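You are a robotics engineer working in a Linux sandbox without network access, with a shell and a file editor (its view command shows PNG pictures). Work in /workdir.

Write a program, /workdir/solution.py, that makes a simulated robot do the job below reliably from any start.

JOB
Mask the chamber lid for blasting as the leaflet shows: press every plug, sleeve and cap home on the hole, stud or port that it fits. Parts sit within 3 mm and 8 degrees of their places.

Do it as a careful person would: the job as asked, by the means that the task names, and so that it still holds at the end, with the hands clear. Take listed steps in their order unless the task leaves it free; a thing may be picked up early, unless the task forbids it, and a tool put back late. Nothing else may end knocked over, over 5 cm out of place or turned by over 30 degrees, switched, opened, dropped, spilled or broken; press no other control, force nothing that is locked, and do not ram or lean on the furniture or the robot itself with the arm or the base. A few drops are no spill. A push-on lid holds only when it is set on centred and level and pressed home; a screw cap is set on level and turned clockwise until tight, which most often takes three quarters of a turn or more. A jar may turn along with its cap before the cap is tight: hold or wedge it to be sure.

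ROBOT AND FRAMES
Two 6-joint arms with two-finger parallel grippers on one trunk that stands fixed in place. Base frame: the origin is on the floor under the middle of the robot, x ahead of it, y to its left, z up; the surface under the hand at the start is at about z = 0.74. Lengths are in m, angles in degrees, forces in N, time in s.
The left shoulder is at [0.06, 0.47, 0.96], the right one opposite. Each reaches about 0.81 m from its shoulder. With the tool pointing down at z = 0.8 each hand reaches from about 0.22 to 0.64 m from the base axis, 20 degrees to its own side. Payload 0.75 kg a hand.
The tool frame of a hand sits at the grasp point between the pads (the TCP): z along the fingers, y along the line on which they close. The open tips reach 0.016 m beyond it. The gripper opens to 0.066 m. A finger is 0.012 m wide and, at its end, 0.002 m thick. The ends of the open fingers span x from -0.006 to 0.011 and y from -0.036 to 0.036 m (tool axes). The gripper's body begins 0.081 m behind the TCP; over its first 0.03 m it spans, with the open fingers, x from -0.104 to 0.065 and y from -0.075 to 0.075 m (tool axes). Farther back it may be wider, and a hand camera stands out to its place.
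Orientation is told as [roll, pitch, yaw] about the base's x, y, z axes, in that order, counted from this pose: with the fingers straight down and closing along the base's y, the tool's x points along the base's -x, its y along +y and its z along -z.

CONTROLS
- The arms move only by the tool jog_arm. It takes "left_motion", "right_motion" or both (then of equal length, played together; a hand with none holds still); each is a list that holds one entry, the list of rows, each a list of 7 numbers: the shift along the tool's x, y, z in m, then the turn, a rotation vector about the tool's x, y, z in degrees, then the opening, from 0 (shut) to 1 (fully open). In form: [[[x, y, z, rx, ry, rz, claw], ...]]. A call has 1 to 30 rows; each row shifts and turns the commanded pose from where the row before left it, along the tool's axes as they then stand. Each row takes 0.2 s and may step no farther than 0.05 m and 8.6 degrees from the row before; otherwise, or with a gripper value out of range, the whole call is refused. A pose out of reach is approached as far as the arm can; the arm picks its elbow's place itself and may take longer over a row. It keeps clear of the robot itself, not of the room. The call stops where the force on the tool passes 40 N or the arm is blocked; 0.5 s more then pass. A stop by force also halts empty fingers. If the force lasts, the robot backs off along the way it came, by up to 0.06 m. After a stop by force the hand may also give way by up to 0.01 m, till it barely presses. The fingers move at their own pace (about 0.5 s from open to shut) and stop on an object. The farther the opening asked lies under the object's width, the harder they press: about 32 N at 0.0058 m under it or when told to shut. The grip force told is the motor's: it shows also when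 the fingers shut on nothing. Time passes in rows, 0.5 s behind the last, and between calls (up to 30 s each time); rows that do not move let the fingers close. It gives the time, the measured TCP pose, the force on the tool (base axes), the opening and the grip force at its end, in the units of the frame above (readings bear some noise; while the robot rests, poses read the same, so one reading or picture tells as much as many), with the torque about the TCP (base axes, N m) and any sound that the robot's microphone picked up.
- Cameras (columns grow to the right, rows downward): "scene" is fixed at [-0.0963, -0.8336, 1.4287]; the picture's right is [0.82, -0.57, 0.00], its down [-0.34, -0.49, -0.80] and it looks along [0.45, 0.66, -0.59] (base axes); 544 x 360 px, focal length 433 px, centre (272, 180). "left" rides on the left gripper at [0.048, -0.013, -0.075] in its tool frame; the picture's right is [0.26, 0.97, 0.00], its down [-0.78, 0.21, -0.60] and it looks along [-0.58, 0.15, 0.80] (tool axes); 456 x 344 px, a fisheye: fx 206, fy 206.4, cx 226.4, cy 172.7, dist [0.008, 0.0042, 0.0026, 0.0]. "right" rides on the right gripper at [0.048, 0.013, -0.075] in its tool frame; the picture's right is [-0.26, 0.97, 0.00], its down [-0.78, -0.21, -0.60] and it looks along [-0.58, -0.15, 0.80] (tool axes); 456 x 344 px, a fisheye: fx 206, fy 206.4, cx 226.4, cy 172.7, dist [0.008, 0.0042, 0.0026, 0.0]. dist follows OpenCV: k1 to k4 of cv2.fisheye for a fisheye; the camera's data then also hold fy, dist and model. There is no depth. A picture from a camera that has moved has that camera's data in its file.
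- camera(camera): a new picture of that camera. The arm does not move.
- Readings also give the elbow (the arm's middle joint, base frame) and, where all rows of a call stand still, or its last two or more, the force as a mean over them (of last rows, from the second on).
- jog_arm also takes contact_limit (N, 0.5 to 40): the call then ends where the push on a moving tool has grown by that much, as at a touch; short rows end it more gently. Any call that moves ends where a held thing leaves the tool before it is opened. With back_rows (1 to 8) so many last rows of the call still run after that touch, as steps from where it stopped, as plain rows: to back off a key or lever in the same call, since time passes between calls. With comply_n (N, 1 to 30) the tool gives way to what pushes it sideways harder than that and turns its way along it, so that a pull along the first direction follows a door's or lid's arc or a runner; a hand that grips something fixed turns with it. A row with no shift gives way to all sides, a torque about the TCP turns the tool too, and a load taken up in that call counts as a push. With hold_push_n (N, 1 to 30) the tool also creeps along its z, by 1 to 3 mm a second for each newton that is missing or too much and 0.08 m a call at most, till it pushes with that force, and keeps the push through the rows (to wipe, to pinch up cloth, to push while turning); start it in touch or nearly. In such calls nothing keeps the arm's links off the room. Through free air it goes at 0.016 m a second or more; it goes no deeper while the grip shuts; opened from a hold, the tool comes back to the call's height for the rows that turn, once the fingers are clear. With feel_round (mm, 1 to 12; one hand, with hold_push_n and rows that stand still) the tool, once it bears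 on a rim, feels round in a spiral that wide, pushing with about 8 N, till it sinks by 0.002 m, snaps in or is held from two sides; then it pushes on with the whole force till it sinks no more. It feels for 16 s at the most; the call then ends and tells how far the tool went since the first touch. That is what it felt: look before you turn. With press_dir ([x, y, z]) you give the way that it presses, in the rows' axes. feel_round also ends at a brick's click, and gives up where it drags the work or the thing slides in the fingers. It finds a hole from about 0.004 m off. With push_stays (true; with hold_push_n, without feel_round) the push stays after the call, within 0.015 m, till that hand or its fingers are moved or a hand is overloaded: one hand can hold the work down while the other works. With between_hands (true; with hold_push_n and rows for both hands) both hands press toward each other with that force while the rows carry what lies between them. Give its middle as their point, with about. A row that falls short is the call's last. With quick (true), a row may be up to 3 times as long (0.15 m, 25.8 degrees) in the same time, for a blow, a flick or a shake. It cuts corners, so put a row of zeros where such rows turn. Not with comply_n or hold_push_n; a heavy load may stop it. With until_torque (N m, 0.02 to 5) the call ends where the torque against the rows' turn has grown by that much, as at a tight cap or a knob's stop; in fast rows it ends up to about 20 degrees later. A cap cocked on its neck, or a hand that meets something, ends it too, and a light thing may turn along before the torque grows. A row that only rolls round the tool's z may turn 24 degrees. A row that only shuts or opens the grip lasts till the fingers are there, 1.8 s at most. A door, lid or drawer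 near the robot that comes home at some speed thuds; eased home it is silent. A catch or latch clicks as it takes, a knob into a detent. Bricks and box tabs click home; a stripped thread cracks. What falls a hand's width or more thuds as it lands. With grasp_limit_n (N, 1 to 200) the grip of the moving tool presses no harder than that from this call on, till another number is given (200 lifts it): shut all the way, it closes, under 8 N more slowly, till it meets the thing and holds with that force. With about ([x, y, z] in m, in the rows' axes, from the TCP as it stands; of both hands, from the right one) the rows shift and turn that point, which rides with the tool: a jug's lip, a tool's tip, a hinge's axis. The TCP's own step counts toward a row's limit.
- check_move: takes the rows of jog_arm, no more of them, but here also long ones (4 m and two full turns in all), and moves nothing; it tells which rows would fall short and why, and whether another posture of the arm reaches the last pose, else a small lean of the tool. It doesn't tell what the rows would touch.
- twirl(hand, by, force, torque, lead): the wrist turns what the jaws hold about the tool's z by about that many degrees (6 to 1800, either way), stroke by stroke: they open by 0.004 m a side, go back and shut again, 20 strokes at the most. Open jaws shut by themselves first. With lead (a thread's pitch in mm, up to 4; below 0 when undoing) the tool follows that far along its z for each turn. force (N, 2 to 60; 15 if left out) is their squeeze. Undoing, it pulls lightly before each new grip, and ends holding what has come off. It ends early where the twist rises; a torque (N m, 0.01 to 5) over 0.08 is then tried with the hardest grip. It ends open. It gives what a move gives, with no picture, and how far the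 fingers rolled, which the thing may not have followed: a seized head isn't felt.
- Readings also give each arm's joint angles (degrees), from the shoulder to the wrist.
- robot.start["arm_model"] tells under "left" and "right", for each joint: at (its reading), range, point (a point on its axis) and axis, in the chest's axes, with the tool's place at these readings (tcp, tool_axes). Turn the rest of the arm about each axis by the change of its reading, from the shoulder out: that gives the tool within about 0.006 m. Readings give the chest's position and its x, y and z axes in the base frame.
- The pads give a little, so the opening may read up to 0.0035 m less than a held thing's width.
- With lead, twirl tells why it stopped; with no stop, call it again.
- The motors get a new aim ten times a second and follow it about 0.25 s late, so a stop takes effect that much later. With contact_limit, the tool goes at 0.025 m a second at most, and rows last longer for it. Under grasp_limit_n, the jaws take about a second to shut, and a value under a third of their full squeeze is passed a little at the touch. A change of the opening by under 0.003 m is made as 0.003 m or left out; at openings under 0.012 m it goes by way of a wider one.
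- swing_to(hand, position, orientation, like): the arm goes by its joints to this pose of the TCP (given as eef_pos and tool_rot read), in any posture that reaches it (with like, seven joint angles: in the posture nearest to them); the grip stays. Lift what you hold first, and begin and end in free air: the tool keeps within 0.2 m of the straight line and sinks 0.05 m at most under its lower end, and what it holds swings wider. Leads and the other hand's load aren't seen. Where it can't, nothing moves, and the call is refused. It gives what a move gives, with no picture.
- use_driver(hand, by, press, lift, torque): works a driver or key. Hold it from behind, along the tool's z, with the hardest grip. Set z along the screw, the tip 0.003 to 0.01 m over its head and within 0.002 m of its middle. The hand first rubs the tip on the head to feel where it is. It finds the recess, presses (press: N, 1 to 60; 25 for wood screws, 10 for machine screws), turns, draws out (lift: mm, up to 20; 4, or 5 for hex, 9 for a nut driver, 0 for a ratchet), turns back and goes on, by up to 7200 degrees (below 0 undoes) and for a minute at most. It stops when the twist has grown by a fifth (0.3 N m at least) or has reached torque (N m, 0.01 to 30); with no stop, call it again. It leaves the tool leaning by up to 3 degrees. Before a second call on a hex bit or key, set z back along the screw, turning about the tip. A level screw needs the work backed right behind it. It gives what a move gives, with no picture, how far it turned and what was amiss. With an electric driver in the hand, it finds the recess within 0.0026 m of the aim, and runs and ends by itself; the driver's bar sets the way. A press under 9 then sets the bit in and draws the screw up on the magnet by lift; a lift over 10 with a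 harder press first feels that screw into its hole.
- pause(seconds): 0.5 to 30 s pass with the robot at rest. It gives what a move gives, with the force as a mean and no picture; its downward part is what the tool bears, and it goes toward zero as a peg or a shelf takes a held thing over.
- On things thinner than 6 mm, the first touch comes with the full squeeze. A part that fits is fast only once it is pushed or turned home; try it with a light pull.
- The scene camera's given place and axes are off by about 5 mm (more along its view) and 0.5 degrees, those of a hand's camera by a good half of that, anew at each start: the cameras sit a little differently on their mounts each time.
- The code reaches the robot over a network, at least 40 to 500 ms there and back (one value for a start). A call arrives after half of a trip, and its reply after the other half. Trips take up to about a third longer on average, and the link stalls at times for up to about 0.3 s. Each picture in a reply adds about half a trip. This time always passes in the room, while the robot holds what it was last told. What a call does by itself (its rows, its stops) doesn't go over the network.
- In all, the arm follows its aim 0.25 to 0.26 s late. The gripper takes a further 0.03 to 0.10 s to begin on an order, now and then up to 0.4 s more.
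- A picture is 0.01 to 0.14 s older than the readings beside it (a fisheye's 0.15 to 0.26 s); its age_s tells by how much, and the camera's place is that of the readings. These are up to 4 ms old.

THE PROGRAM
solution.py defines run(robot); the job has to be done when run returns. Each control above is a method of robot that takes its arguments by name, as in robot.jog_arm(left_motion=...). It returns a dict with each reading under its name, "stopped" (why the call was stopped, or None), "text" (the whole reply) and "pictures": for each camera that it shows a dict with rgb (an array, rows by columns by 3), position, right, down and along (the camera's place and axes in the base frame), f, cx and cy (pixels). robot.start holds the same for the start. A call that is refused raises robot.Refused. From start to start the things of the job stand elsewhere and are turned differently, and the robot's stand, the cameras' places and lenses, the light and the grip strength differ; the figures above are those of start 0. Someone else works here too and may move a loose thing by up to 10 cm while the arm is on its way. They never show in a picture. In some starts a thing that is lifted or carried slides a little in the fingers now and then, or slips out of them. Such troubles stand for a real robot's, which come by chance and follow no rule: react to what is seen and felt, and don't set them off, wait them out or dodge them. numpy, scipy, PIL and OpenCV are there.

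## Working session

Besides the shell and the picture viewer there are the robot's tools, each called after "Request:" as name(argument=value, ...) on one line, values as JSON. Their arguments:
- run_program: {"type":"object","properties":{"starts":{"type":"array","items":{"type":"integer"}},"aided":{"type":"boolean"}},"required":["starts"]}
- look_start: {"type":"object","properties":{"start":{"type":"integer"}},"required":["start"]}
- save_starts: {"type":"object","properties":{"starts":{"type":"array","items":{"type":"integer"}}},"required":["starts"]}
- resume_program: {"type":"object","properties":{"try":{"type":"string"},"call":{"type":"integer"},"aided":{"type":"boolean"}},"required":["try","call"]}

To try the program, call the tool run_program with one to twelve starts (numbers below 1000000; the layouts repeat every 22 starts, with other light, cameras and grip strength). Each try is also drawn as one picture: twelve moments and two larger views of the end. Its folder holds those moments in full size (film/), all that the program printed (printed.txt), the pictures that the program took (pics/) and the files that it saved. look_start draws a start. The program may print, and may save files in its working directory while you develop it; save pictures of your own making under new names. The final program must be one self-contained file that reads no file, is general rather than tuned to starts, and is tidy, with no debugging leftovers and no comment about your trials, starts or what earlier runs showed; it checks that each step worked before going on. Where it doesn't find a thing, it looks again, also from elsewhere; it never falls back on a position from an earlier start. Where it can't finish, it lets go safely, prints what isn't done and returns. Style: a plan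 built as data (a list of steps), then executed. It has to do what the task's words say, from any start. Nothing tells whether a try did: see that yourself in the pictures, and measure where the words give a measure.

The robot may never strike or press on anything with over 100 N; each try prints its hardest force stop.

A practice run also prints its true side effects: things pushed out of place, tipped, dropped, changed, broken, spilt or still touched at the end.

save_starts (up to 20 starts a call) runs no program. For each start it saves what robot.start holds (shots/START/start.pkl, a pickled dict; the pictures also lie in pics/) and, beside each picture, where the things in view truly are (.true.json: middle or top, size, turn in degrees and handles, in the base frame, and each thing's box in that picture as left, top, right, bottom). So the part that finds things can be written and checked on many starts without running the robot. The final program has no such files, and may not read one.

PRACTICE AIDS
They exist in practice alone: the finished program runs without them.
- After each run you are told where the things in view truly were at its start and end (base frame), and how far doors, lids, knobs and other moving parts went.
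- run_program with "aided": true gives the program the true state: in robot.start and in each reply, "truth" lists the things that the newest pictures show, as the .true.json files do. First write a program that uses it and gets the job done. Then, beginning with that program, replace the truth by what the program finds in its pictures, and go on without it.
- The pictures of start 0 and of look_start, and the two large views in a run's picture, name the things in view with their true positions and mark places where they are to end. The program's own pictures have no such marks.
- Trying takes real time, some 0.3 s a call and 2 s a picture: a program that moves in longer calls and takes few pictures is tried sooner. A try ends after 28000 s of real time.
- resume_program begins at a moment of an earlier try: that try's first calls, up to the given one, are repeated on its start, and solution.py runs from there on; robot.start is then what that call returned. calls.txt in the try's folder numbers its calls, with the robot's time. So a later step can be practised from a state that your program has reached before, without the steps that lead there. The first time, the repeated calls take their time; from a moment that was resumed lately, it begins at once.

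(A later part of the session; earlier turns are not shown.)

```bash
cd /workdir && cat src/40_arm.py src/45_world.py
```

```text
# ---------------------------------------------------------------- moving an arm

FULL_OPENING = 0.066
JOINT_STIFFNESS = np.array([43.0, 365.0, 345.0, 60.0, 170.0, 20.0])
PRESS_STIFFNESS = np.array([60.0, 245.0, 245.0, 40.0, 100.0, 30.0])
JOINT_FRICTION = np.array([0.29, 0.14, 0.2, 0.1, 0.1, 0.3]) * DEG
LOAD_FRICTION = np.array([0.0, 0.51, 0.42, 0.2, 0.5, 0.0])
JOINT_LOW = np.array([-170, -98, 24, -165, 14, -168]) * DEG
JOINT_HIGH = np.array([170, 70.2, 165, 165, 121, 168]) * DEG
PARKED = np.array([0, -20, 110, 0, 90, 0]) * DEG
ROLL = np.eye(6)[5]
EASE = np.array([0.3, 0.2, 0.3, 0.7, 0.7, 0.0]) ** 2
ROOMY = 16 * MM
GAZE = 16 * DEG
STAND_CORNER = np.array([0.13, 0.81])
HAND_BALLS = np.array([[0, -30, -70, 102], [0, 30, -70, 102], [-100, 0, -120, 70], [-40, -60, -120, 70],
                       [-40, 60, -120, 70], [0, 0, -200, 102], [0, 0, -20, 88]]) * MM


def clear_of_robot(side, q):
    """Whether the hand keeps the distance from the stand and from its own arm's foot that the robot asks for."""
    T = forward(side, q)
    balls = HAND_BALLS[:, :3] @ T[..., :3, :3].swapaxes(-1, -2) + T[..., None, :3, 3]
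    stand = np.linalg.norm(np.maximum(balls[..., ::2] - STAND_CORNER, 0), axis=-1)
    foot = balls - SHOULDER[side]
    foot[..., 2] = np.maximum(foot[..., 2], 0)
    return (np.minimum(stand, np.linalg.norm(foot, axis=-1) - 0.065) > HAND_BALLS[:, 3] + 6 * MM).all(-1)


class Arm:
    """One arm. Its joints lag behind their aims by sag and friction, which every move allows for."""

    def __init__(self, robot, side, calibration):
        self.robot, self.side, self.calibration = robot, side, calibration
        self.claw = 1.0
        self.load = None
        self.snaps = 0
        self.learned = np.zeros((2, 6))
        self.note(robot.start)
        self.reset_aim()

    def note(self, reply):
        """Takes the joint angles from a reply, refined by its finer reading of the tool's pose."""
        side = self.side
        turn = Rotation.from_euler("xyz", reply[f"{side}_tool_rot"], degrees=True).as_matrix()
        read = frame(turn, reply[f"{side}_eef_pos"]) @ TOOL_DOWN
        q = np.array(reply[f"{side}_joint angles"])[[0, 1, 3, 4, 5, 6]] * DEG * JOINT_SENSE[side]
        T = forward(side, q)
        miss = np.r_[read[:3, 3] - T[:3, 3], rotvec(read[:3, :3] @ T[:3, :3].T)]
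        spread = np.r_[[0.12 * MM] * 3, [0.05 * DEG] * 3]
        J = jacobian(side, q) / spread[:, None]
        self.q = q + np.linalg.solve(J.T @ J + np.eye(6) / (0.04 * DEG) ** 2, J.T @ (miss / spread))
        self.opening = reply[f"{side}_opening"]
        self.force = np.array(reply[f"{side}_ft_force"])
        self.torques = jacobian(side, self.q).T @ np.r_[self.force, reply[f"{side}_moment"]]
        self.snaps += any("heard" in line and "snap" in line for line in reply["text"].splitlines())
        self.reply = reply

    @property
    def offsets(self):
        return self.calibration.offsets(self.side)

    @property
    def pose(self):
        return self.calibration.tool(self.side, self.q)

    @property
    def parked(self):
        return abs(self.q - PARKED).max() < 5 * DEG

    def joints(self, T):
        """The joint readings at which the tool truly has these frames; NaN where it can't."""
        q = joints_for(self.side, T) - self.offsets
        allowed = ((q > JOINT_LOW) & (q < JOINT_HIGH)).all(-1) & clear_of_robot(self.side, q)
        return np.where(allowed[..., None], q, np.nan)

    def lag(self, q, ways):
        """Readings minus aims for joints that slide these ways (from -1 to 1)."""
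        sag = gravity_torque(self.side, q) / JOINT_STIFFNESS
        learned = (self.learned[0] * (1 - ways) + self.learned[1] * (1 + ways)) / 2
        return sag - ways * (JOINT_FRICTION + LOAD_FRICTION * abs(sag)) + learned

    def reset_aim(self):
        """Gives the robot an absolute aim at the present place, so that the aim is known exactly."""
        self.aim = self.q - self.lag(self.q, np.zeros(6))
        T = forward(self.side, self.aim)
        like = np.insert(self.aim * JOINT_SENSE[self.side] / DEG, 2, 0.0)
        angles = Rotation.from_matrix((T @ TOOL_DOWN)[:3, :3]).as_euler("xyz", degrees=True)
        try:
            self.note(self.robot.swing_to(hand=self.side, position=T[:3, 3].tolist(), orientation=angles.tolist(),
                                          like=like.tolist()))
        except self.robot.Refused:
            self.aim = self.q

    def play(self, aims, still=0, **options):
        """Leads the aim through these joint angles in rows that the robot accepts; tells whether it got through."""
        rows = []
        for aim in aims:
            count = 1
            while True:
                frames = forward(self.side, np.linspace(self.aim, aim, count + 1))
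                steps = np.array([untwist(step) for step in inverse(frames[:-1]) @ frames[1:]])
                size = max(np.linalg.norm(steps[:, 3:], axis=1).max() / 0.045,
                           np.linalg.norm(steps[:, :3], axis=1).max() / (8.2 * DEG),
                           abs(aim - self.aim).max() / count / (12 * DEG))
                if size <= 1:
                    break
                count = int(count * size) + 1
            rows += [[*step[3:], *(step[:3] / DEG), self.claw] for step in steps]
            self.aim = aim
        rows += [[0] * 6 + [self.claw]] * still
        for first in range(0, len(rows), 30):
            part = [[float(value) for value in row] for row in rows[first:first + 30]]
            self.note(self.robot.jog_arm(**{f"{self.side}_motion": [part]}, **options))
            if self.reply["stopped"] or "out of reach" in self.reply["text"]:
                self.reset_aim()
                return False
        return True

    def follow(self, path, still=0, free=True, beyond=0.0):
        """Moves through these joint readings, first taking up the joints' slack; in free air it learns the lag.

        The aims lie `beyond` those that would do in free air.
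        """
        ways = [np.zeros(6)]
        for step in np.diff(np.vstack([self.q, path]), axis=0):
            ways.append(np.clip(ways[-1] + step / (0.15 * DEG), -1, 1))
        aims = [q - self.lag(q, way) for q, way in zip(path, ways[1:])]
        # The controller ignores tiny changes of its aim; a slight roll of the wrist makes it take them up.
        aims[-1:] = [aims[-1] + 1.2 * DEG * ROLL, aims[-1]]
        through = self.play(np.array([self.q - self.lag(self.q, 0.8 * ways[1]), *aims]) + beyond, still)
        if through and free:
            miss = np.clip(self.q - path[-1], -0.5 * DEG, 0.5 * DEG)
            self.learned += 0.45 * miss * [ways[-1] < -0.9, ways[-1] > 0.9]
            self.learned = np.clip(self.learned, -0.7 * DEG, 0.7 * DEG)
        return through

    def paths_to(self, goal):
        """Paths to these joint readings: straight or arched, then by the joints alone, then drawn in."""
        start, end = (self.calibration.tool(self.side, q)[:3, 3] for q in (self.q, goal))
        for style, heights in (("line", (0, 0.02, 0.04, 0.07, 0.1, 0.14)), ("joints", (0, 0.04, 0.08, 0.15)),
                               ("drawn in", (0.1, 0.2, 0.3))):
            for height in heights:
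                count = int(max(abs(goal - self.q).max() / (8 * DEG), (np.linalg.norm(end - start) + 2 * height) / 0.03))
                share = (1 - np.cos(np.linspace(0, np.pi, 2 * count + 5)))[1:, None] / 2
                arch = height * (4 * share * (1 - share)) ** 0.6
                path = self.q + share * (goal - self.q)
                if style == "line":
                    tools = self.calibration.tool(self.side, path)
                    tools[:, :3, 3] = start + share * (end - start) + arch * EZ
                    path = self.joints(tools)
                elif style == "joints":
                    path[:, 1:2] -= arch / 0.5
                else:
                    path[:, 1:3] += arch / 0.3 * (PARKED - path)[:, 1:3]
                smooth = abs(np.diff(np.vstack([self.q, path]), axis=0)).max() < 20 * DEG
                if smooth and clear_of_robot(self.side, path[2:-2]).all():
                    yield path

    def room(self, space, q):
        opening, load = (self.opening, self.load.skin) if self.load else (self.claw * FULL_OPENING, None)
        return space.arm_gap(self.side, q + self.offsets, opening, ROOMY, load)

    def go(self, goal, space, still=0):
        """Travels to these joint readings by the first path that leaves room enough."""
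        if not np.isfinite(goal).all():
            return False
        ends = self.room(space, np.array([self.q, goal]))
        best = (-np.inf, None)
        for path in self.paths_to(goal):
            spare = self.room(space, path).min() - ends.min()
            best = max(best, (spare, path), key=lambda item: item[0])
            if spare > -2 * MM:
                break
        if best[0] + ends.min() < min(ends.min() - 2 * MM, 3 * MM):
            return False
        return self.follow(best[1][1::2], still)

    def slide(self, T, free=True, still=0):
        """Moves the tool straight to a frame close by."""
        start = self.pose
        turn, shift = rotvec(start[:3, :3].T @ T[:3, :3]), T[:3, 3] - start[:3, 3]
        count = int(min(np.linalg.norm(shift) / (3 * MM), 5)) + 1
        shares = np.sin(np.linspace(0, np.pi / 2, count + 1))[1:]
        frames = np.array([shifted(start @ frame(rot(share * turn)), share * shift) for share in shares])
        path = joints_for(self.side, frames) - self.offsets
        return bool(abs(path - self.q).max() < 50 * DEG) and self.follow(path, still, free)

    def settle(self, T, point, tolerance, tries=6):
        """Nudges the tool, mostly by the wrist, till a point on it lies as it would at T, within `tolerance`.

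        `tolerance` is a matrix that takes a miss to a length of 1 at the limit.
        """
        for attempt in range(tries):
            miss = apply(T, point) - apply(self.pose, point)
            if np.linalg.norm(tolerance @ miss) < 1 + 0.15 * attempt:
                return True
            if np.linalg.norm(self.force) > 15:
                break
            if np.linalg.norm(miss) > 4 * MM:
                self.slide(T)
            else:
                J = tolerance @ jacobian(self.side, self.q + self.offsets, point)[:3] * DEG
                step = EASE * (J.T @ np.linalg.solve((J * EASE) @ J.T + 0.1 * np.eye(3), tolerance @ miss))
                self.follow([self.q + step * DEG])
        return np.linalg.norm(tolerance @ (apply(T, point) - apply(self.pose, point))) < 2.5

    def bear(self, point, force, radius=0.0, centre=None):
        """Leads the aim so that the tool bears this force at a point, and no side load.

        With a radius, the point meanwhile spirals out that far from a centre and in again.
        """
        up, J = unit(force), jacobian(self.side, self.q + self.offsets, point)[:3]
        if not radius:
            aim = self.aim + 0.8 * (self.torques - J.T @ force) / PRESS_STIFFNESS
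            return self.play([aim + DEG * ROLL, aim], 1)
        shift = np.zeros(3) if centre is None else centre - apply(self.pose, point)
        radii = radius * np.interp(np.arange(24), (0, 8, 16, 23), (0.2, 1, 1, 0))
        shifts = shift - (shift @ up) * up + radii[:, None] * np.tile(circle(1, 8), (3, 1)) @ turn_onto(EZ, up).T
        path = self.q + shifts @ np.linalg.solve((J * EASE) @ J.T, J * EASE)
        flutter = np.outer(np.r_[np.arange(24) % 2, 0, 0], 1.2 * DEG * ROLL)
        return self.follow(path, 1, False, flutter - J.T @ force / PRESS_STIFFNESS)

    def drag(self, tools, weight):
        """Takes the tool through these frames, bearing down with about this force on what it meets."""
        path = joints_for(self.side, tools) - self.offsets
        beyond = -jacobian(self.side, self.q + self.offsets)[2] * weight / PRESS_STIFFNESS
        return self.follow(np.vstack([np.linspace(*pair, 3)[1:] for pair in zip(path, path[1:])]), 1, False, beyond)

    def relax(self):
        return self.play([self.q - self.lag(self.q, np.zeros(6))], 1)

    def set_jaws(self, opening):
        self.claw = float(np.clip(opening / FULL_OPENING, 0, 1))
        self.play([], 3)

    def look(self):
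        picture = Picture(self.robot.camera(camera=self.side)["pictures"][self.side])
        picture.taken = self.side, self.q
        picture.pose = self.calibration.camera(*picture.taken)
        picture.hide(apply(self.pose, finger_skins(self.opening)))
        return picture

    def viewpoints(self, space, target, distance, tilts=(8, 22, 36, 50)):
        """Joint readings from which the camera sees a point, the ways from it to the camera, and their drawbacks."""
        azimuth, tilt, roll = (a.ravel() * DEG for a in np.meshgrid(np.arange(0, 360, 20), tilts, np.arange(0, 360, 30)))
        cameras = shifted(spun(EZ, azimuth) @ spun(EY, tilt) @ frame(rot(np.pi * EX), distance * EZ)
                          @ spun(EZ, roll) @ spun(EX, -GAZE), target)
        tools = cameras @ inverse(CAMERA_MOUNT[self.side])
        q, eyes = self.joints(tools), cameras[:, :3, 3]
        good = np.flatnonzero(np.isfinite(q[:, 0]) & ~space.blocks(eyes, target + 0.06 * (eyes - target)))
        good = good[self.room(space, q[good]) > 0.8 * ROOMY]
        return q[good], unit(eyes[good] - target), strain(q[good]) + (1 + tools[good, 2, 2]) ** 2 * 4


# ---------------------------------------------------------------- what lies on the bench

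WORK_HALF_WIDTH = 0.56
END_FOR_END = frame(rot(np.pi * EY), 2 * SLEEVE.middle)
LID_MARKS = plate_marks(LID_HALF, LID_HEIGHT, 0.028)
WALL_MARKS = np.array([(x, y, height, weight / 80) for y in np.linspace(-0.18, 0.18, 40)
                       for x, height, weight in ((-0.008, 0, -1), (-0.02, 0, -1), (0, 0.012, 1), (0, 0.03, 1))])


@dataclass(eq=False)
class Part:
    """A loose part. `distance` is that of the nearest view of it, `hole` the seat that it stands in, if any.

    `hollow` is the evidence that a sleeve's open end is the one that its frame takes for it.
    """
    kind: Kind
    pose: np.ndarray
    distance: float
    hole: Seat = None
    hollow: float = 0.0
    failures: int = 0

    @property
    def middle(self):
        return apply(self.pose, self.kind.middle)

    @property
    def usual(self):
        """Whether the part rests in the commonest way of its kind."""
        return abs(self.pose[2, 2] - np.cos(self.kind.rests[0][1] * DEG)) < 0.2

    def move(self, pose):
        """Takes a newly measured frame; a sleeve keeps what is known of its ends."""
        alike = pose[:3, 2] @ self.pose[:3, 2]
        self.pose = pose @ END_FOR_END if self.kind is SLEEVE and alike < 0 else pose
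        self.hollow *= abs(alike) > 0.8


def cover(picture, kind, poses, slack):
    """For each pose, how well the part's silhouette covers its colour (1 at best) when slid by up to `slack`."""
    middle = apply(poses[0], kind.middle)
    scale = picture.focal[0] / picture.range_to(middle)
    margin, size = int(slack * scale) + 1, int(1.25 * np.linalg.norm(kind.half) * scale) + 4
    corner = picture.project(middle).round() - size
    pixels = corner + np.moveaxis(np.mgrid[-margin:2 * size + margin, -margin:2 * size + margin][::-1], 0, -1)
    seen = picture.shows(pixels)
    colour = (picture.sample(picture.score(kind.colour), pixels) * seen).astype(np.float32)
    found = []
    for pose in poses:
        mask = np.zeros((2 * size, 2 * size), np.uint8)
        for piece in kind.pieces:
            corners = (16 * (picture.project(apply(pose, piece)) - corner)).astype(np.int32)
            cv2.fillConvexPoly(mask, cv2.convexHull(corners), 1, shift=4)
        halo = cv2.dilate(mask, np.ones((3, 3)), iterations=int(4 * MM * scale) + 1).astype(np.float32)
        both, own, near = (cv2.matchTemplate(image.astype(np.float32), shape.astype(np.float32), cv2.TM_CCORR)
                           for image, shape in ((colour, mask), (seen, mask), (colour, halo)))
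        scores = both / np.maximum(own + near - both, 0.4 * mask.sum() + 1)
        row, column = np.unravel_index(scores.argmax(), scores.shape)
        found.append((float(scores.max()), picture.project(middle) + (column - margin, row - margin)))
    return found


def fit_lying(picture, kind, guess, reaches):
    """Fits a part that rests on something level; gives its frame and how well it agrees, from 0 to 1."""
    spread = spread_about(guess, frame(None, apply(guess, kind.middle)), (1, 1, 12), (6, 6, 1))
    pose, share = fit_part([picture], kind, guess, spread, reaches)
    return pose, min(share + 0.15, cover(picture, kind, [pose], 0)[0][0])


def recognise(picture, kind, pixel, level):
    """Tries every way for a part to lie at this pixel; gives the best frame and how well it agrees."""
    poses = []
    for rest in kind.rests:
        height = apply(kind.resting(rest, 0, np.zeros(3)), kind.middle)[2]
        place = picture.on_level(pixel, level + height) - height * EZ
        turns = (0,) if kind.round and rest[1] % 180 == 0 else range(0, 360, 15)
        poses += [kind.resting(rest, turn * DEG, place) for turn in turns]
    fits = []
    for (_, centre), pose in sorted(zip(cover(picture, kind, poses, 7 * MM), poses), key=lambda item: -item[0][0])[:3]:
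        middle = apply(pose, kind.middle)
        fits.append(fit_lying(picture, kind, shifted(pose, picture.on_level(centre, middle[2]) - middle), (4, 3, 2, 2)))
    return max(fits, key=lambda item: item[1])


class World:
    """All that is known of the lid, the things that stand round it and the loose parts."""

    def __init__(self, lid, leaflet):
        self.calibration = Calibration(lid)
        self.seats = lid_seats()
        self.leaflet = leaflet
        self.wall = []
        self.bars = []
        self.parts = []
        self.mat = np.zeros((0, 3))

    @property
    def lid(self):
        return self.calibration.lid()

    def loose(self, kind):
        return [part for part in self.parts if part.kind is kind]

    def fixtures(self):
        return [leaflet_solid(self.leaflet), *self.wall, *lid_solids(self.lid, self.seats),
                *(post(bar, *half, 0, BAR_HEIGHT) for bar, half in self.bars)]

    def things(self, without=None):
        loose = [solid for part in self.parts if part is not without for solid in piece_solids(part.kind, part.pose)]
        return self.fixtures() + loose

    def space(self, without=None):
        return Space([BENCH, *self.things(without)])

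    def free_spots(self, without=None):
        """Roomy places on the mat: one handy for each arm, and one that both arms reach."""
        room = np.minimum(Space(self.things(without)).distance(self.mat + 6 * MM * EZ), 0.08)
        room -= 0.03 * np.linalg.norm(self.mat - self.lid[:3, 3], axis=1)
        reach = np.array([np.linalg.norm((self.mat - SHOULDER[side])[:, :2], axis=1) for side in SIDES])
        return [self.mat[np.argmax(room - drawback)]
                for drawback in (*(0.15 * abs(reach - 0.44)), 0.6 * np.maximum(reach.max(0) - 0.54, 0))]

    def read_lid(self, arm, picture):
        """Improves the calibration by this picture; gives the lid's frame as the picture shows it, or None."""
        guess, spread = self.calibration.expect(arm.side, arm.q)
        doubt = np.sqrt(np.trace(spread[3:, 3:]) + 0.01 * np.trace(spread[:3, :3]))
        reaches = (14, 10, 7, 5, 3, 2)[0 if doubt > 12 * MM else 1 if doubt > 2 * MM else 3:]
        if doubt > 12 * MM:
            turns = rotvec(self.lid[:3, :3])[2] + np.arange(-10, 11, 2) * DEG
            foot, _ = spot([picture], LID_MARKS, self.lid[:2, 3], (0.06, 0.06), turns, 0.003)
            guess = inverse(picture.pose) @ shifted(foot, LID_HEIGHT * EZ)
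        edges = lid_edges(self.seats)
        clear = ~Space(lid_solids(np.eye(4), self.seats)[2:]).blocks(inverse(guess)[:3, 3], edges[0], -1 * MM)
        T, information, share = fit_lid(picture, [column[clear] for column in edges], guess, 4 * spread, reaches)
        if share < (0.42 if doubt > 4 * MM else 0.3):
            return None
        self.calibration.add(arm.side, arm.q, T, information)
        picture.pose = self.calibration.camera(arm.side, arm.q)
        return picture.pose @ T

    def read_fixtures(self, pictures):
        """Finds the mat, the leaflet, the wall and the two bars."""
        grid = apply(self.lid, np.moveaxis(np.mgrid[-0.3:0.2:0.01, -0.5:0.5:0.01, 0:1], 0, -1)[:, :, 0]) * [1, 1, 0]
        mat = (mosaic(pictures, grid + BENCH_Z * EZ) < -0.3).astype(np.uint8)
        mat = cv2.erode(cv2.morphologyEx(cv2.medianBlur(mat, 3), cv2.MORPH_CLOSE, np.ones((9, 9))), np.ones((11, 11)))
        self.mat = grid[mat > 0] + BENCH_Z * EZ
        turn = rotvec(self.lid[:3, :3])[2]
        self.leaflet, _ = spot(pictures, leaflet_marks(), self.leaflet[:2, 3], (0.06, 0.08),
                               turn + np.arange(-16, 17) * DEG, 0.003)
        wall, score = spot(pictures, WALL_MARKS, apply(self.lid, [0.33, 0.25, 0])[:2], (0.17, 0),
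                           turn + np.arange(-10, 11) * DEG)
        self.wall = [post(wall @ frame(None, 0.1 * EX), 0.105, 1.5, 0, 0.6)] * (score > 0.9)
        for half, sense in zip(BARS_HALF, (1, -1)):
            bar, score = spot(pictures, plate_marks(half, BAR_HEIGHT, 0.012), apply(self.lid, [-0.05, sense * 0.31, 0])[:2],
                              (0.16, 0.14), np.arange(-90, 90, 2) * DEG, 0.002)
            self.bars += [(bar, half)] * (score > 1.1)

    def read_parts(self, picture, on_lid=False):
        """Adds the parts that this picture shows, refits those that it shows better, and drops those gone."""
        fixtures, eye = Space(self.fixtures()), picture.pose[:3, 3]
        level, bounds = (self.lid[2, 3], LID_HALF + 0.03) if on_lid else (BENCH_Z, (1, WORK_HALF_WIDTH))
        self.parts = [part for part in self.parts if not self._is_gone(picture, part)]
        for kind in KINDS:
            pixels = np.argwhere((picture.score(kind.colour) > 0.5) & (picture.hidden == 0))[:, ::-1]
            places = picture.on_level(pixels, level + 6 * MM)
            near = (picture.range_to(places) < 0.42) & (abs(apply(inverse(self.lid), places)[:, :2]) < bounds).all(1)
            pixels = pixels[near][on_lid | ~fixtures.blocks(eye, places[near], 1.5 * MM)]
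            mask = np.zeros_like(picture.hidden)
            mask[pixels[:, 1], pixels[:, 0]] = 1
            count, labels, stats, centres = cv2.connectedComponentsWithStats(
                cv2.morphologyEx(mask, cv2.MORPH_OPEN, np.ones((3, 3))))
            small, middling, large = np.sort(2 * kind.half)
            low, high = HUES.get(kind.colour, (-np.inf, np.inf))
            for k in range(1, count):
                place = picture.on_level(centres[k], level + 8 * MM)
                area = stats[k, cv2.CC_STAT_AREA] * (picture.range_to(place) / picture.focal[0]) ** 2
                if (0.3 * small * middling < area < 2.6 * middling * large
                        and low < np.percentile(hue_of(picture.smooth[labels == k]), 12) < high):
                    (self._take_in_on_lid if on_lid else self._take_in)(picture, kind, centres[k], place)

    def _is_gone(self, picture, part):
        pixels = picture.project(part.middle + 0.4 * (apply(part.pose, part.kind.points[::7]) - part.middle))
        return (not part.hole and picture.range_to(part.middle) < 0.3 and picture.shows(pixels).all()
                and not self.space(part).blocks(picture.pose[:3, 3], part.middle, 3 * MM)
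                and picture.sample(picture.score(part.kind.colour), pixels[None]).max() < 0.3)

    def _take_in(self, picture, kind, pixel, place):
        distance, size, eye = picture.range_to(place), np.linalg.norm(kind.half), picture.pose[:3, 3]
        if any(part.kind is kind and np.linalg.norm(part.middle - place) < size / 2 and part.distance < distance
               for part in self.parts):
            return
        pose, quality = recognise(picture, kind, pixel, BENCH_Z)
        fixtures, points, middle = Space(self.fixtures()), apply(pose, kind.points), apply(pose, kind.middle)
        whole = (picture.shows(picture.project(points)) & ~fixtures.blocks(eye, points)).mean()
        ring = np.r_[middle[:2], BENCH_Z] + circle(size + 12 * MM, 24)
        ring = picture.project(ring[~fixtures.blocks(eye, ring, 2 * MM)])
        on_mat = (picture.sample(picture.paleness[0], ring[None])[0] < -0.3)[picture.shows(ring)] if len(ring) else []
        if quality < 0.62 or whole < 0.7 or fixtures.distance(points).min() < -3 * MM:
            return
        if len(on_mat) < 4 or on_mat.mean() < 0.5:
            return
        if kind is SLEEVE and (len(on_mat) < 8 or on_mat.mean() < 0.72 or whole < 0.9):
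            return
        found = Part(kind, pose, distance + 0.5 * max(0.85 - quality, 0) + 0.6 * (1 - whole))
        found.distance += 0.06 * (not found.usual)
        self._list(found)

    def _take_in_on_lid(self, picture, kind, pixel, place):
        if kind is SLEEVE:
            return
        options = []
        for seat in self.seats:
            pose = self.lid @ seat.home @ frame(None, 2 * MM * EZ)
            middle = apply(pose, kind.proud.middle)
            if seat.takes(kind) and np.linalg.norm(picture.on_level(pixel, middle[2]) - middle) < 9 * MM:
                if seat.filled:
                    return
                options.append((pose, fit_lying(picture, kind.proud, pose, (4, 3, 2, 2))[1] + 0.1, seat))
        options.append((*recognise(picture, kind, pixel, self.lid[2, 3]), None))
        pose, quality, hole = max(options, key=lambda option: option[1])
        found = Part(kind, pose, picture.range_to(place), hole)
        if quality > 0.62 and (hole or (abs(apply(inverse(self.lid), found.middle)[:2]) < LID_HALF).all()):
            self._list(found)

    def _list(self, found):
        twins = [part for part in self.parts if part.kind is found.kind
                 and np.linalg.norm(part.middle - found.middle) < 1.1 * np.linalg.norm(part.kind.half)]
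        if not twins:
            self.parts.append(found)
        elif found.distance < twins[0].distance and not twins[0].hole:
            twins[0].move(found.pose)
            twins[0].distance, twins[0].hole = found.distance, found.hole
```

```bash
cd /workdir && cat src/50_planner.py src/60_survey.py
```

```text
# ---------------------------------------------------------------- choosing grips and regrasps

JAW_SLACK = 10 * MM
HOVER = 35 * MM
SNUG = 3 * MM
PRESS_ROOM = 25 * MM
HOP_COST = 2.0
STROKE = 45 * MM
# Where a raking fingertip starts: how far behind the part's middle and below its top, as shares; and the drawback.
RAKE_STARTS = ((1.6, 0.3, 0), (1.0, 0.15, 1), (0.5, 0.05, 2.5), (0, 0, 4))


@dataclass(eq=False)
class Grips:
    """Ways to hold a part: the tool's frames in the part's, and the drawbacks.

    `openings` are those that the jaws come and go with, on the bench and at a seat.
    """
    frames: np.ndarray
    openings: np.ndarray
    costs: np.ndarray


def openings_for(kind, grip, width):
    """On the bench the jaws must clear all of the part, at a seat only the width that they hold."""
    whole = 2 * abs(apply(inverse(grip), kind.points)[:, 1]).max() + 6 * MM
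    return np.round([max(whole, width + JAW_SLACK), width + JAW_SLACK], 4)


@functools.cache
def grips_for(kind):
    """Grips across the part's last piece that keep the pads off its flange, and end to end on long round parts."""
    found, half = [], kind.pieces[-1].max(0)
    flange = Space(piece_solids(kind, np.eye(4))[1:2]) if len(kind.pieces) > 1 else None
    styles = [(5 * MM, 0, 0), (2.5 * MM, 0, 0.25)] + [(4 * MM, 3 * MM, 0.4)] * (not kind.round)
    margin = (0.4 if kind.round else 1.5) * MM

    def pads(depth):
        return TOOL_DOWN @ frame(None, [-PAD_MIDDLE, 0, depth - FINGER_TIP])

    for spin, width in ((0, 2 * half[1]), (90 * DEG, 2 * half[0]))[:1 if kind.round else 2]:
        for pitch, (depth, rise, cost) in itertools.product(np.arange(-150, 151, 5) * DEG, styles):
            G = shifted(spun(EZ, spin) @ spun(EY, pitch) @ pads(depth), (kind.hold + rise) * EZ)
            if flange is None or flange.distance(apply(G, finger_skins(width)[:4])).min() > margin:
                cost += 0.25 * (pitch > 0) + 0.6 * (abs(pitch) > 60 * DEG and depth < 4 * MM)
                found.append((G, openings_for(kind, G, width), cost))
    if kind.round and kind.half[2] > kind.half[0]:
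        for sense, (depth, cost) in itertools.product((1, -1), ((4 * MM, 2.5), (2 * MM, 3.5))):
            G = shifted(spun(EX, sense * 90 * DEG) @ pads(depth), kind.middle)
            found.append((G, openings_for(kind, G, 2 * kind.half[2]), cost))
    return Grips(*(np.array(column) for column in zip(*found)))


@functools.cache
def thumbs_for(kind):
    """Ways to set an edge of the shut fingertips on the middle of a part's top."""
    found = []
    for spin, pitch in itertools.product((0,) if kind.round else range(0, 180, 30), range(-50, 51, 10)):
        edge = frame(None, [FINGER[0, 2 if pitch < 0 else 1], 0, FINGER_TIP])
        G = shifted(spun(EZ, spin * DEG) @ spun(EY, pitch * DEG) @ TOOL_DOWN @ inverse(edge), kind.top)
        found += [(G, (0.0, 0.0), (pitch / 60) ** 2)] * (pitch != 0)
    return Grips(*(np.array(column) for column in zip(*found)))


def strain(q):
    """How awkward these joint angles are: near the end of the reach, near a straight wrist or near a limit."""
    return ((np.maximum(80 * DEG - q[..., 2], 0) / (50 * DEG)) ** 2
            + (np.maximum(32 * DEG - q[..., 4], 0) / (16 * DEG)) ** 2
            + (np.maximum(abs(q[..., 3::2]) - 135 * DEG, 0) ** 2).sum(-1) / (25 * DEG) ** 2)


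class Station:
    """A place where a part rests or is to rest, with all the frames of the part that will do as well."""

    def __init__(self, kind, pose, seat=None, cost=0.0, skews=(0,)):
        self.kind, self.pose, self.seat, self.cost = kind, pose, seat, cost
        self.up = pose[:3, 2] if seat else EZ
        turns = spun(EZ, np.arange(0, 360, 10 if kind.round else 180) * DEG)
        pivot = frame(None, apply(pose, kind.hold * EZ))
        self.frames = np.vstack([pivot @ spun(EZ, skew * DEG) @ inverse(pivot) @ pose @ turns for skew in skews])
        self.drawbacks = np.repeat([(skew / 16) ** 2 for skew in skews], len(turns))
        self.tables = None

    def openings(self, grips):
        return grips.openings[:, 1 if self.seat else 0]

    def holds(self, arm, space, grips, lenient=False):
        """For each grip, the cost of the best way to have it here (or inf), and the part's frame then."""
        tools = self.frames @ grips.frames[:, None]
        lean = np.arccos(np.clip(-tools[..., 2, 2], -1, 1))
        slope = np.arcsin(np.minimum(abs(tools[..., :3, 1] @ self.up), 1))
        g, f = np.nonzero((lean < (74 if lenient else 66) * DEG) & (slope < 23 * DEG))
        q = arm.joints(tools[g, f])
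        above = arm.joints(hover_over(tools[g, f], self.up))
        reached = abs(above - q).max(1) < 45 * DEG
        g, f, q = g[reached], f[reached], q[reached]
        gap, openings = np.zeros(len(g)), self.openings(grips)[g]
        for opening in np.unique(openings):
            same = openings == opening
            gap[same] = space.arm_gap(arm.side, q[same] + arm.offsets, opening, SNUG)
        cramped = np.isnan(arm.joints(shifted(tools[g, f], -PRESS_ROOM * self.up))[:, 0]) & (self.seat is not None)
        costs = np.full(lean.shape, np.inf)
        costs[g, f] = ((lean[g, f] / (55 * DEG)) ** 2 + (slope[g, f] / (14 * DEG)) ** 2 + strain(q) + 1.5 * cramped
                       + self.drawbacks[f] + np.where(gap > -3 * MM * lenient, (1 - gap / SNUG) ** 2, np.inf))
        return costs.min(1), self.frames[costs.argmin(1)]


def hover_over(tools, up):
    """Tool frames above these, and drawn back a little along the fingers."""
    return shifted(tools, HOVER * up - 0.01 * (tools[..., :3, 2] - (tools[..., :3, 2] @ up)[..., None] * up))


@dataclass
class Hop:
    """One arm takes the part, in one grip, from `pose` to a station."""
    side: str
    grip: np.ndarray
    opening: float
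    pose: np.ndarray
    target: Station


def find_route(arms, space, start, goal, stops, whims):
    """The cheapest chain of hops from one station to another by way of any of the stops, and its cost.

    `whims` are further costs for each arm and grip.
    """
    grips, stations = grips_for(start.kind), [start, goal, *stops]
    for station in stations:
        station.tables = station.tables or [station.holds(arms[side], space, grips) for side in SIDES]
    costs = np.array([[cost for cost, _ in station.tables] for station in stations])
    both = (costs[:, None] + costs[None] + grips.costs + whims).reshape(len(stations), len(stations), -1)
    hop_costs = both.min(2) + HOP_COST + [station.cost for station in stations]
    totals, before = dijkstra(hop_costs, indices=0, return_predecessors=True)
    route, at = [], 1
    while before[at] >= 0:
        side, g = np.unravel_index(both[before[at], at].argmin(), costs.shape[1:])
        source = stations[before[at]]
        route.insert(0, Hop(SIDES[side], grips.frames[g], source.openings(grips)[g], source.tables[side][1][g], stations[at]))
        at = before[at]
    return route, totals[1]


def tool_turns(slope, step):
    """Turns of the tool on a grid, with the line of the jaws sloping by up to so many degrees; slopes; pitches."""
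    grid = np.meshgrid(np.arange(0, 360, 5 * step), np.arange(-slope, slope + 1, 6), np.arange(-57, 58, 3 * step))
    yaw, slope, pitch = (angles.ravel() * DEG for angles in grid)
    return spun(EZ, yaw) @ spun(EX, slope) @ spun(EY, pitch) @ TOOL_DOWN, slope, pitch


def rough_grip(arms, space, part):
    """The best way, however askew, shallow or off centre, to get hold of a part that lies awkwardly.

    Gives its cost, the arm's side, the tool's frame and the opening to come with.
    """
    kind, options = part.kind, [(np.inf, None, None, None)]
    turns, slope, pitch = tool_turns(24, 1)
    along = abs(turns[:, :3, 1] @ part.pose[:3, :3])
    pinches = [(along[:, k], kind.half[k], kind.middle, 1.0) for k in range(2 * kind.round, 3)]
    if kind.round:
        pinches.append((np.hypot(along[:, 0], along[:, 1]), kind.half[0], kind.hold * EZ, 0.0))
    for (cosine, half, centre, cost), rise, aside in itertools.product(pinches, (0, 2.5, 5), (0, -11, 11, -22, 22)):
        opening = 2 * (half + abs(aside) * MM) + JAW_SLACK
        costs = (cost + (rise / 3) ** 2 + (aside / 16) ** 2 + (half * np.tan(slope) / (3.5 * MM)) ** 2
                 + (half / (4 * MM)) ** 2 * (1 / np.maximum(cosine, 0.01) ** 2 - 1) + (pitch / (60 * DEG)) ** 2)
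        use = np.flatnonzero((costs < 7) & (opening < FULL_OPENING + 3 * MM))
        tools = shifted(turns[use] @ frame(None, [-PAD_MIDDLE, 0, 2.5 * MM - FINGER_TIP]), apply(part.pose, centre)
                        + rise * MM * EZ + aside * MM * unit(turns[use, :3, 1] * [1, 1, 0]))
        for side, arm in arms.items():
            q = arm.joints(tools)
            good = np.flatnonzero(abs(arm.joints(hover_over(tools, EZ)) - q).max(1) < 45 * DEG)
            good = good[costs[use][good] < min(option[0] for option in options)]
            gap = space.arm_gap(side, q[good] + arm.offsets, min(opening, FULL_OPENING), SNUG)
            totals = np.where(gap > -2.5 * MM, costs[use][good] + 0.4 * strain(q[good]) + 1.5 * (1 - gap / SNUG) ** 2, np.inf)
            if len(good):
                options.append((totals.min(), side, tools[good[totals.argmin()]], min(opening, FULL_OPENING)))
    return min(options, key=lambda option: option[0])


def headroom(arms, space, place):
    """The most room that a hand can have with its fingertips at a place."""
    tools = shifted(tool_turns(12, 2)[0] @ frame(None, [-PAD_MIDDLE, 0, -FINGER_TIP]), place)
    gaps = [-0.03]
    for side, arm in arms.items():
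        q = arm.joints(tools)
        gaps += list(space.arm_gap(side, q[np.isfinite(q[:, 0])] + arm.offsets, 0.03, 6 * MM))
    return max(gaps)


def thread_through(arm, space, toe, turn, places):
    """Tool frames that take a point of the tool through these places, swaying to keep clear, and the room at each."""
    sways = np.array([frame(rot(np.array(sway) * DEG)) for sway in itertools.product((0, -2, 2, -4, 4), repeat=3)])
    for place in places:
        tools = shifted(sways @ turn @ frame(None, -toe), place)
        q = arm.joints(tools)
        good = np.flatnonzero(abs(arm.joints(hover_over(tools, EZ)) - q).max(1) < 45 * DEG)
        gaps = space.arm_gap(arm.side, q[good] + arm.offsets, FULL_OPENING, SNUG)
        if not len(good) or gaps.max() < -3 * MM:
            return
        best = np.argmax(gaps - 0.3 * MM * strain(q[good]) - 3 * MM * abs(sways[good] - np.eye(4)).sum((1, 2)))
        turn = frame(tools[good[best], :3, :3])
        yield tools[good[best]], gaps[best]


def best_rake(arms, space, part, whim):
    """The best stroke of one fingertip that rakes a part to where a hand has more room.

    The tip starts behind the part or, failing that, on it. Gives the cost, the arm's side and the tool's frames.
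    """
    options, points = [(np.inf, None, None)], apply(part.pose, part.kind.points) - part.middle
    tall, turns = np.ptp(points[:, 2]), tool_turns(54, 1)[0]
    top = np.r_[part.middle[:2], BENCH_Z + 0.92 * tall]
    ways = [way for way in circle(1, 16) if space.distance(top + points + 0.6 * STROKE * way).min() > 0]
    lacks = [(6 * MM - headroom(arms, space, part.middle + STROKE * way + 2 * MM * EZ)) / (2.5 * MM) for way in ways]
    goals = sorted(zip(lacks, ways), key=lambda goal: goal[0])[:4]
    for (side, arm), sense in itertools.product(arms.items(), (1, -1)):
        toe = np.array([PAD_MIDDLE, sense * (FULL_OPENING / 2 + MM), FINGER_TIP])
        tools = shifted(turns @ frame(None, -toe), top)[sense * turns[:, 2, 1] < -0.2]
        q = arm.joints(tools)
        good = np.flatnonzero(np.isfinite(q[:, 0]))
        roomiest = good[np.argsort(-space.arm_gap(side, q[good] + arm.offsets, FULL_OPENING, ROOMY))[:20:7]]
        for (lack, way), (back, down, cost), k in itertools.product(goals, RAKE_STARTS, roomiest):
            if lack + cost < min(option[0] for option in options):
                start = top - back * (-points @ way).max() * way - down * tall * EZ
                places = start + np.outer(np.linspace(0, STROKE, 8), way)
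                stroke = list(thread_through(arm, space, toe, frame(tools[k, :3, :3]), places))
                if len(stroke) > 3:
                    frames, gaps = zip(*stroke)
                    cost += lack + len(places) - len(stroke) + 0.5 * (1 - min(gaps) / SNUG) ** 2 + whim()
                    options.append((cost, side, np.array(frames)))
    return min(options, key=lambda option: option[0])


# ---------------------------------------------------------------- looking round

class Trouble(Exception):
    """A step did not work."""


class Lookout:
    """Moves the hands' cameras round the bench and keeps the world up to date."""

    def __init__(self, robot):
        self.robot = robot
        self.chance = np.random.default_rng(0)
        self.pictures = [Picture(data, (0.5 if name == "scene" else 4) * DEG)
                         for name, data in robot.start["pictures"].items()]
        turns = np.arange(-24, 25, 2) * DEG
        foot, _ = spot(self.pictures, LID_MARKS, (0.5, 0), (0.25, 0.5), turns)
        leaflet, _ = spot(self.pictures, leaflet_marks(), foot[:2, 3] + (0.15, 0), (0.15, 0.55), turns)
        self.world = World(shifted(foot, LID_HEIGHT * EZ), leaflet)
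        self.arms = {side: Arm(robot, side, self.world.calibration) for side in SIDES}

    def use(self, side):
        """Parks the other arm and gives this one."""
        for arm in self.arms.values():
            if arm.side != side and not arm.parked:
                arm.go(PARKED, self.world.space())
        return self.arms[side]

    def view(self, target, distances, dislike, sides=SIDES):
        """Takes a picture of a point from the viewpoint that is least awkward and least disliked."""
        space, options = self.world.space(), []
        for side, (rank, distance) in itertools.product(sides, enumerate(distances)):
            arm = self.arms[side]
            q, ways, costs = arm.viewpoints(space, target, distance)
            costs += rank + dislike(q, ways) + 0.15 * np.linalg.norm(q - arm.q, axis=1)
            options += [(costs[k], side, q[k]) for k in np.argsort(costs)[:3]]
        for _, side, q in sorted(options, key=lambda option: option[0])[:4]:
            arm = self.use(side)
            arm.claw = 1.0
            if arm.go(q, space, still=1):
                return arm, arm.look()
        return None, None

    def slantness(self, q, ways):
        """A dislike of slant views, a little different each time."""
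        return 3 * (1 - ways[:, 2]) + 0.6 * self.chance.random(len(q))

    def calibrate(self, side):
        """Looks at the lid in postures as different as may be, which shows how the arm truly stands."""
        postures, taken = [], 0

        def sameness(q, ways):
            apart = [np.linalg.norm((q - other)[:, 3:] * [1, 1.5, 0.5], axis=1) for other in postures]
            return 4 * np.exp(-np.min(apart, 0) / (40 * DEG)) if apart else 3 * (1 - ways[:, 2])

        for _ in range(12):
            distances = (0.19, 0.24, 0.3, 0.36) if taken else (0.26, 0.32, 0.38)
            arm, picture = self.view(self.world.lid[:3, 3], distances, sameness, [side])
            if arm is None:
                break
            postures.append(arm.q)
            if self.world.read_lid(arm, picture) is not None:
                self.pictures.append(picture)
                taken += 1
            if taken == 6:
                break
        for picture in self.pictures[3:]:
            picture.pose = self.world.calibration.camera(*picture.taken)
        if taken < 3:
            raise Trouble(f"the {side} hand's camera does not find the lid")

    def sweep(self, side=None):
        """Yields new pictures of those parts of the bench that the pictures so far show badly."""
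        world, given_up = self.world, []
        grid = apply(world.lid, [(x, y, 8 * MM - LID_HEIGHT) for x in np.arange(-0.24, 0.25, 0.03)
                                 for y in np.arange(-0.51, 0.52, 0.03)])
        fixtures = Space(world.fixtures())
        grid = grid[(fixtures.distance(grid) > 8 * MM) & (grid[:, 0] > 0.22) & (grid[:, 0] < 0.76)]
        grid = grid[~fixtures.blocks(grid + 0.4 * EZ, grid)]
        if side:
            grid = grid[(grid[:, 1] - world.lid[1, 3] / 2) * np.sign(SHOULDER[side][1]) > 0]
        while True:
            unseen = np.ones(len(grid), bool)
            for picture in self.pictures:
                around = picture.project(grid[:, None] + circle(0.02, 4))
                unseen &= ~((picture.range_to(grid) < 0.33) & picture.shows(around).all(1) & (picture.doubt < DEG)
                            & ~fixtures.blocks(picture.pose[:3, 3], grid, 4 * MM))
            for place in given_up:
                unseen &= np.linalg.norm(grid - place, axis=1) > 0.08
            if unseen.sum() < 3:
                return
            left = grid[unseen]
            target = left[np.exp(-((left[:, None] - left) ** 2).sum(2) / 0.12 ** 2).sum(1).argmax()]
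            given_up.append(target)
            arm, picture = self.view(target, (0.22, 0.29), self.slantness, [side] if side else SIDES)
            if arm:
                self.pictures.append(picture)
                yield picture

    def survey(self):
        for side in SIDES:
            self.calibrate(side)
            list(self.sweep(side))
        list(self.sweep())
        self.world.calibration.pin()
        self.world.read_fixtures(self.pictures)
        for picture in self.pictures[3:]:
            self.world.read_parts(picture)

    def view_from_above(self, place):
        return self.view(place, (0.18, 0.23, 0.29), self.slantness)[1]

    def review(self, place):
        """Looks at a place afresh, and forgets the doubtful parts that don't show there."""
        picture = self.view_from_above(place)
        if picture:
            self.world.read_parts(picture)
            if (abs(apply(inverse(self.world.lid), place)[:2]) < LID_HALF + 0.04).all():
                self.world.read_parts(picture, on_lid=True)
        self.world.parts = [part for part in self.world.parts if np.isfinite(part.distance)]

    def search(self, kind):
        """Looks for a part of this kind on the lid, then over the whole bench."""
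        self.pictures = []
        for place in apply(self.world.lid, [0.07 * EY, -0.07 * EY]):
            if not self.world.loose(kind):
                self.review(place)
        pictures = self.sweep()
        while not self.world.loose(kind):
            picture = next(pictures, None)
            if picture is None:
                raise Trouble(f"no loose {kind.name} is to be seen")
            self.world.read_parts(picture)

    def check_ends(self, sleeve):
        """Looks at a lying sleeve's ends in turn till it is clear which of them is open."""
        for sense in (1, -1, 1, -1):
            if abs(sleeve.hollow) > 1.5:
                break
            inward = sense * sleeve.pose[:3, 2]
            _, picture = self.view(sleeve.middle, (0.14, 0.18),
                                   lambda q, ways: 8 * (1 + ways @ inward) + self.chance.random(len(q)))
            if not picture or not self.in_sight(sleeve, picture):
                continue
            self.refit(sleeve, [picture])
            for sign, end in ((1, sleeve.pose), (-1, sleeve.pose @ END_FOR_END)):
                darkness = bore_darkness(picture, end)
                if darkness is not None and not self.world.space(sleeve).blocks(picture.pose[:3, 3], end[:3, 3], 2 * MM):
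                    sleeve.hollow += sign * (2 if darkness > 0.22 else -1 if darkness < 0.08 else 0)
        if sleeve.hollow < 0:
            sleeve.pose, sleeve.hollow = sleeve.pose @ END_FOR_END, -sleeve.hollow

    def in_sight(self, part, picture):
        """Masks what stands before a part in a picture; tells whether enough of the part is left."""
        kind = part.kind.proud if part.hole else part.kind
        picture.screen(Space(self.world.things(part)), apply(part.pose, kind.middle), np.linalg.norm(kind.half))
        return picture.shows(picture.project(apply(part.pose, kind.points))).mean() > 0.4

    def refit(self, part, pictures):
        """Measures a part anew in close pictures; gives the turn about the upright and the shift that this makes."""
        kind = part.kind.proud if part.hole else part.kind
        spread = spread_about(part.pose, frame(None, part.middle), (1.5, 1.5, 10), (5, 5, 1))
        start = part.pose
        if len(pictures) == 1:
            (_, centre), = cover(pictures[0], kind, [start], 10 * MM)
            middle = apply(start, kind.middle)
            start = shifted(start, pictures[0].on_level(centre, middle[2]) - middle)
        pose, share = max((fit_part(pictures, kind, guess, spread, (7, 5, 3, 2, 2)) for guess in (part.pose, start)),
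                          key=lambda fit: fit[1])
        if share < 0.55 or cover(pictures[-1], kind, [pose], 0)[0][0] < 0.45:
            part.distance, part.hole = np.inf, None
            raise Trouble(f"a {kind.name} is not as it was seen")
        change = spun(EZ, rotvec(pose[:3, :3] @ part.pose[:3, :3].T)[2])
        change = shifted(change, apply(pose, kind.hold * EZ) - apply(change @ part.pose, kind.hold * EZ))
        part.pose = change @ part.pose
        return change
```

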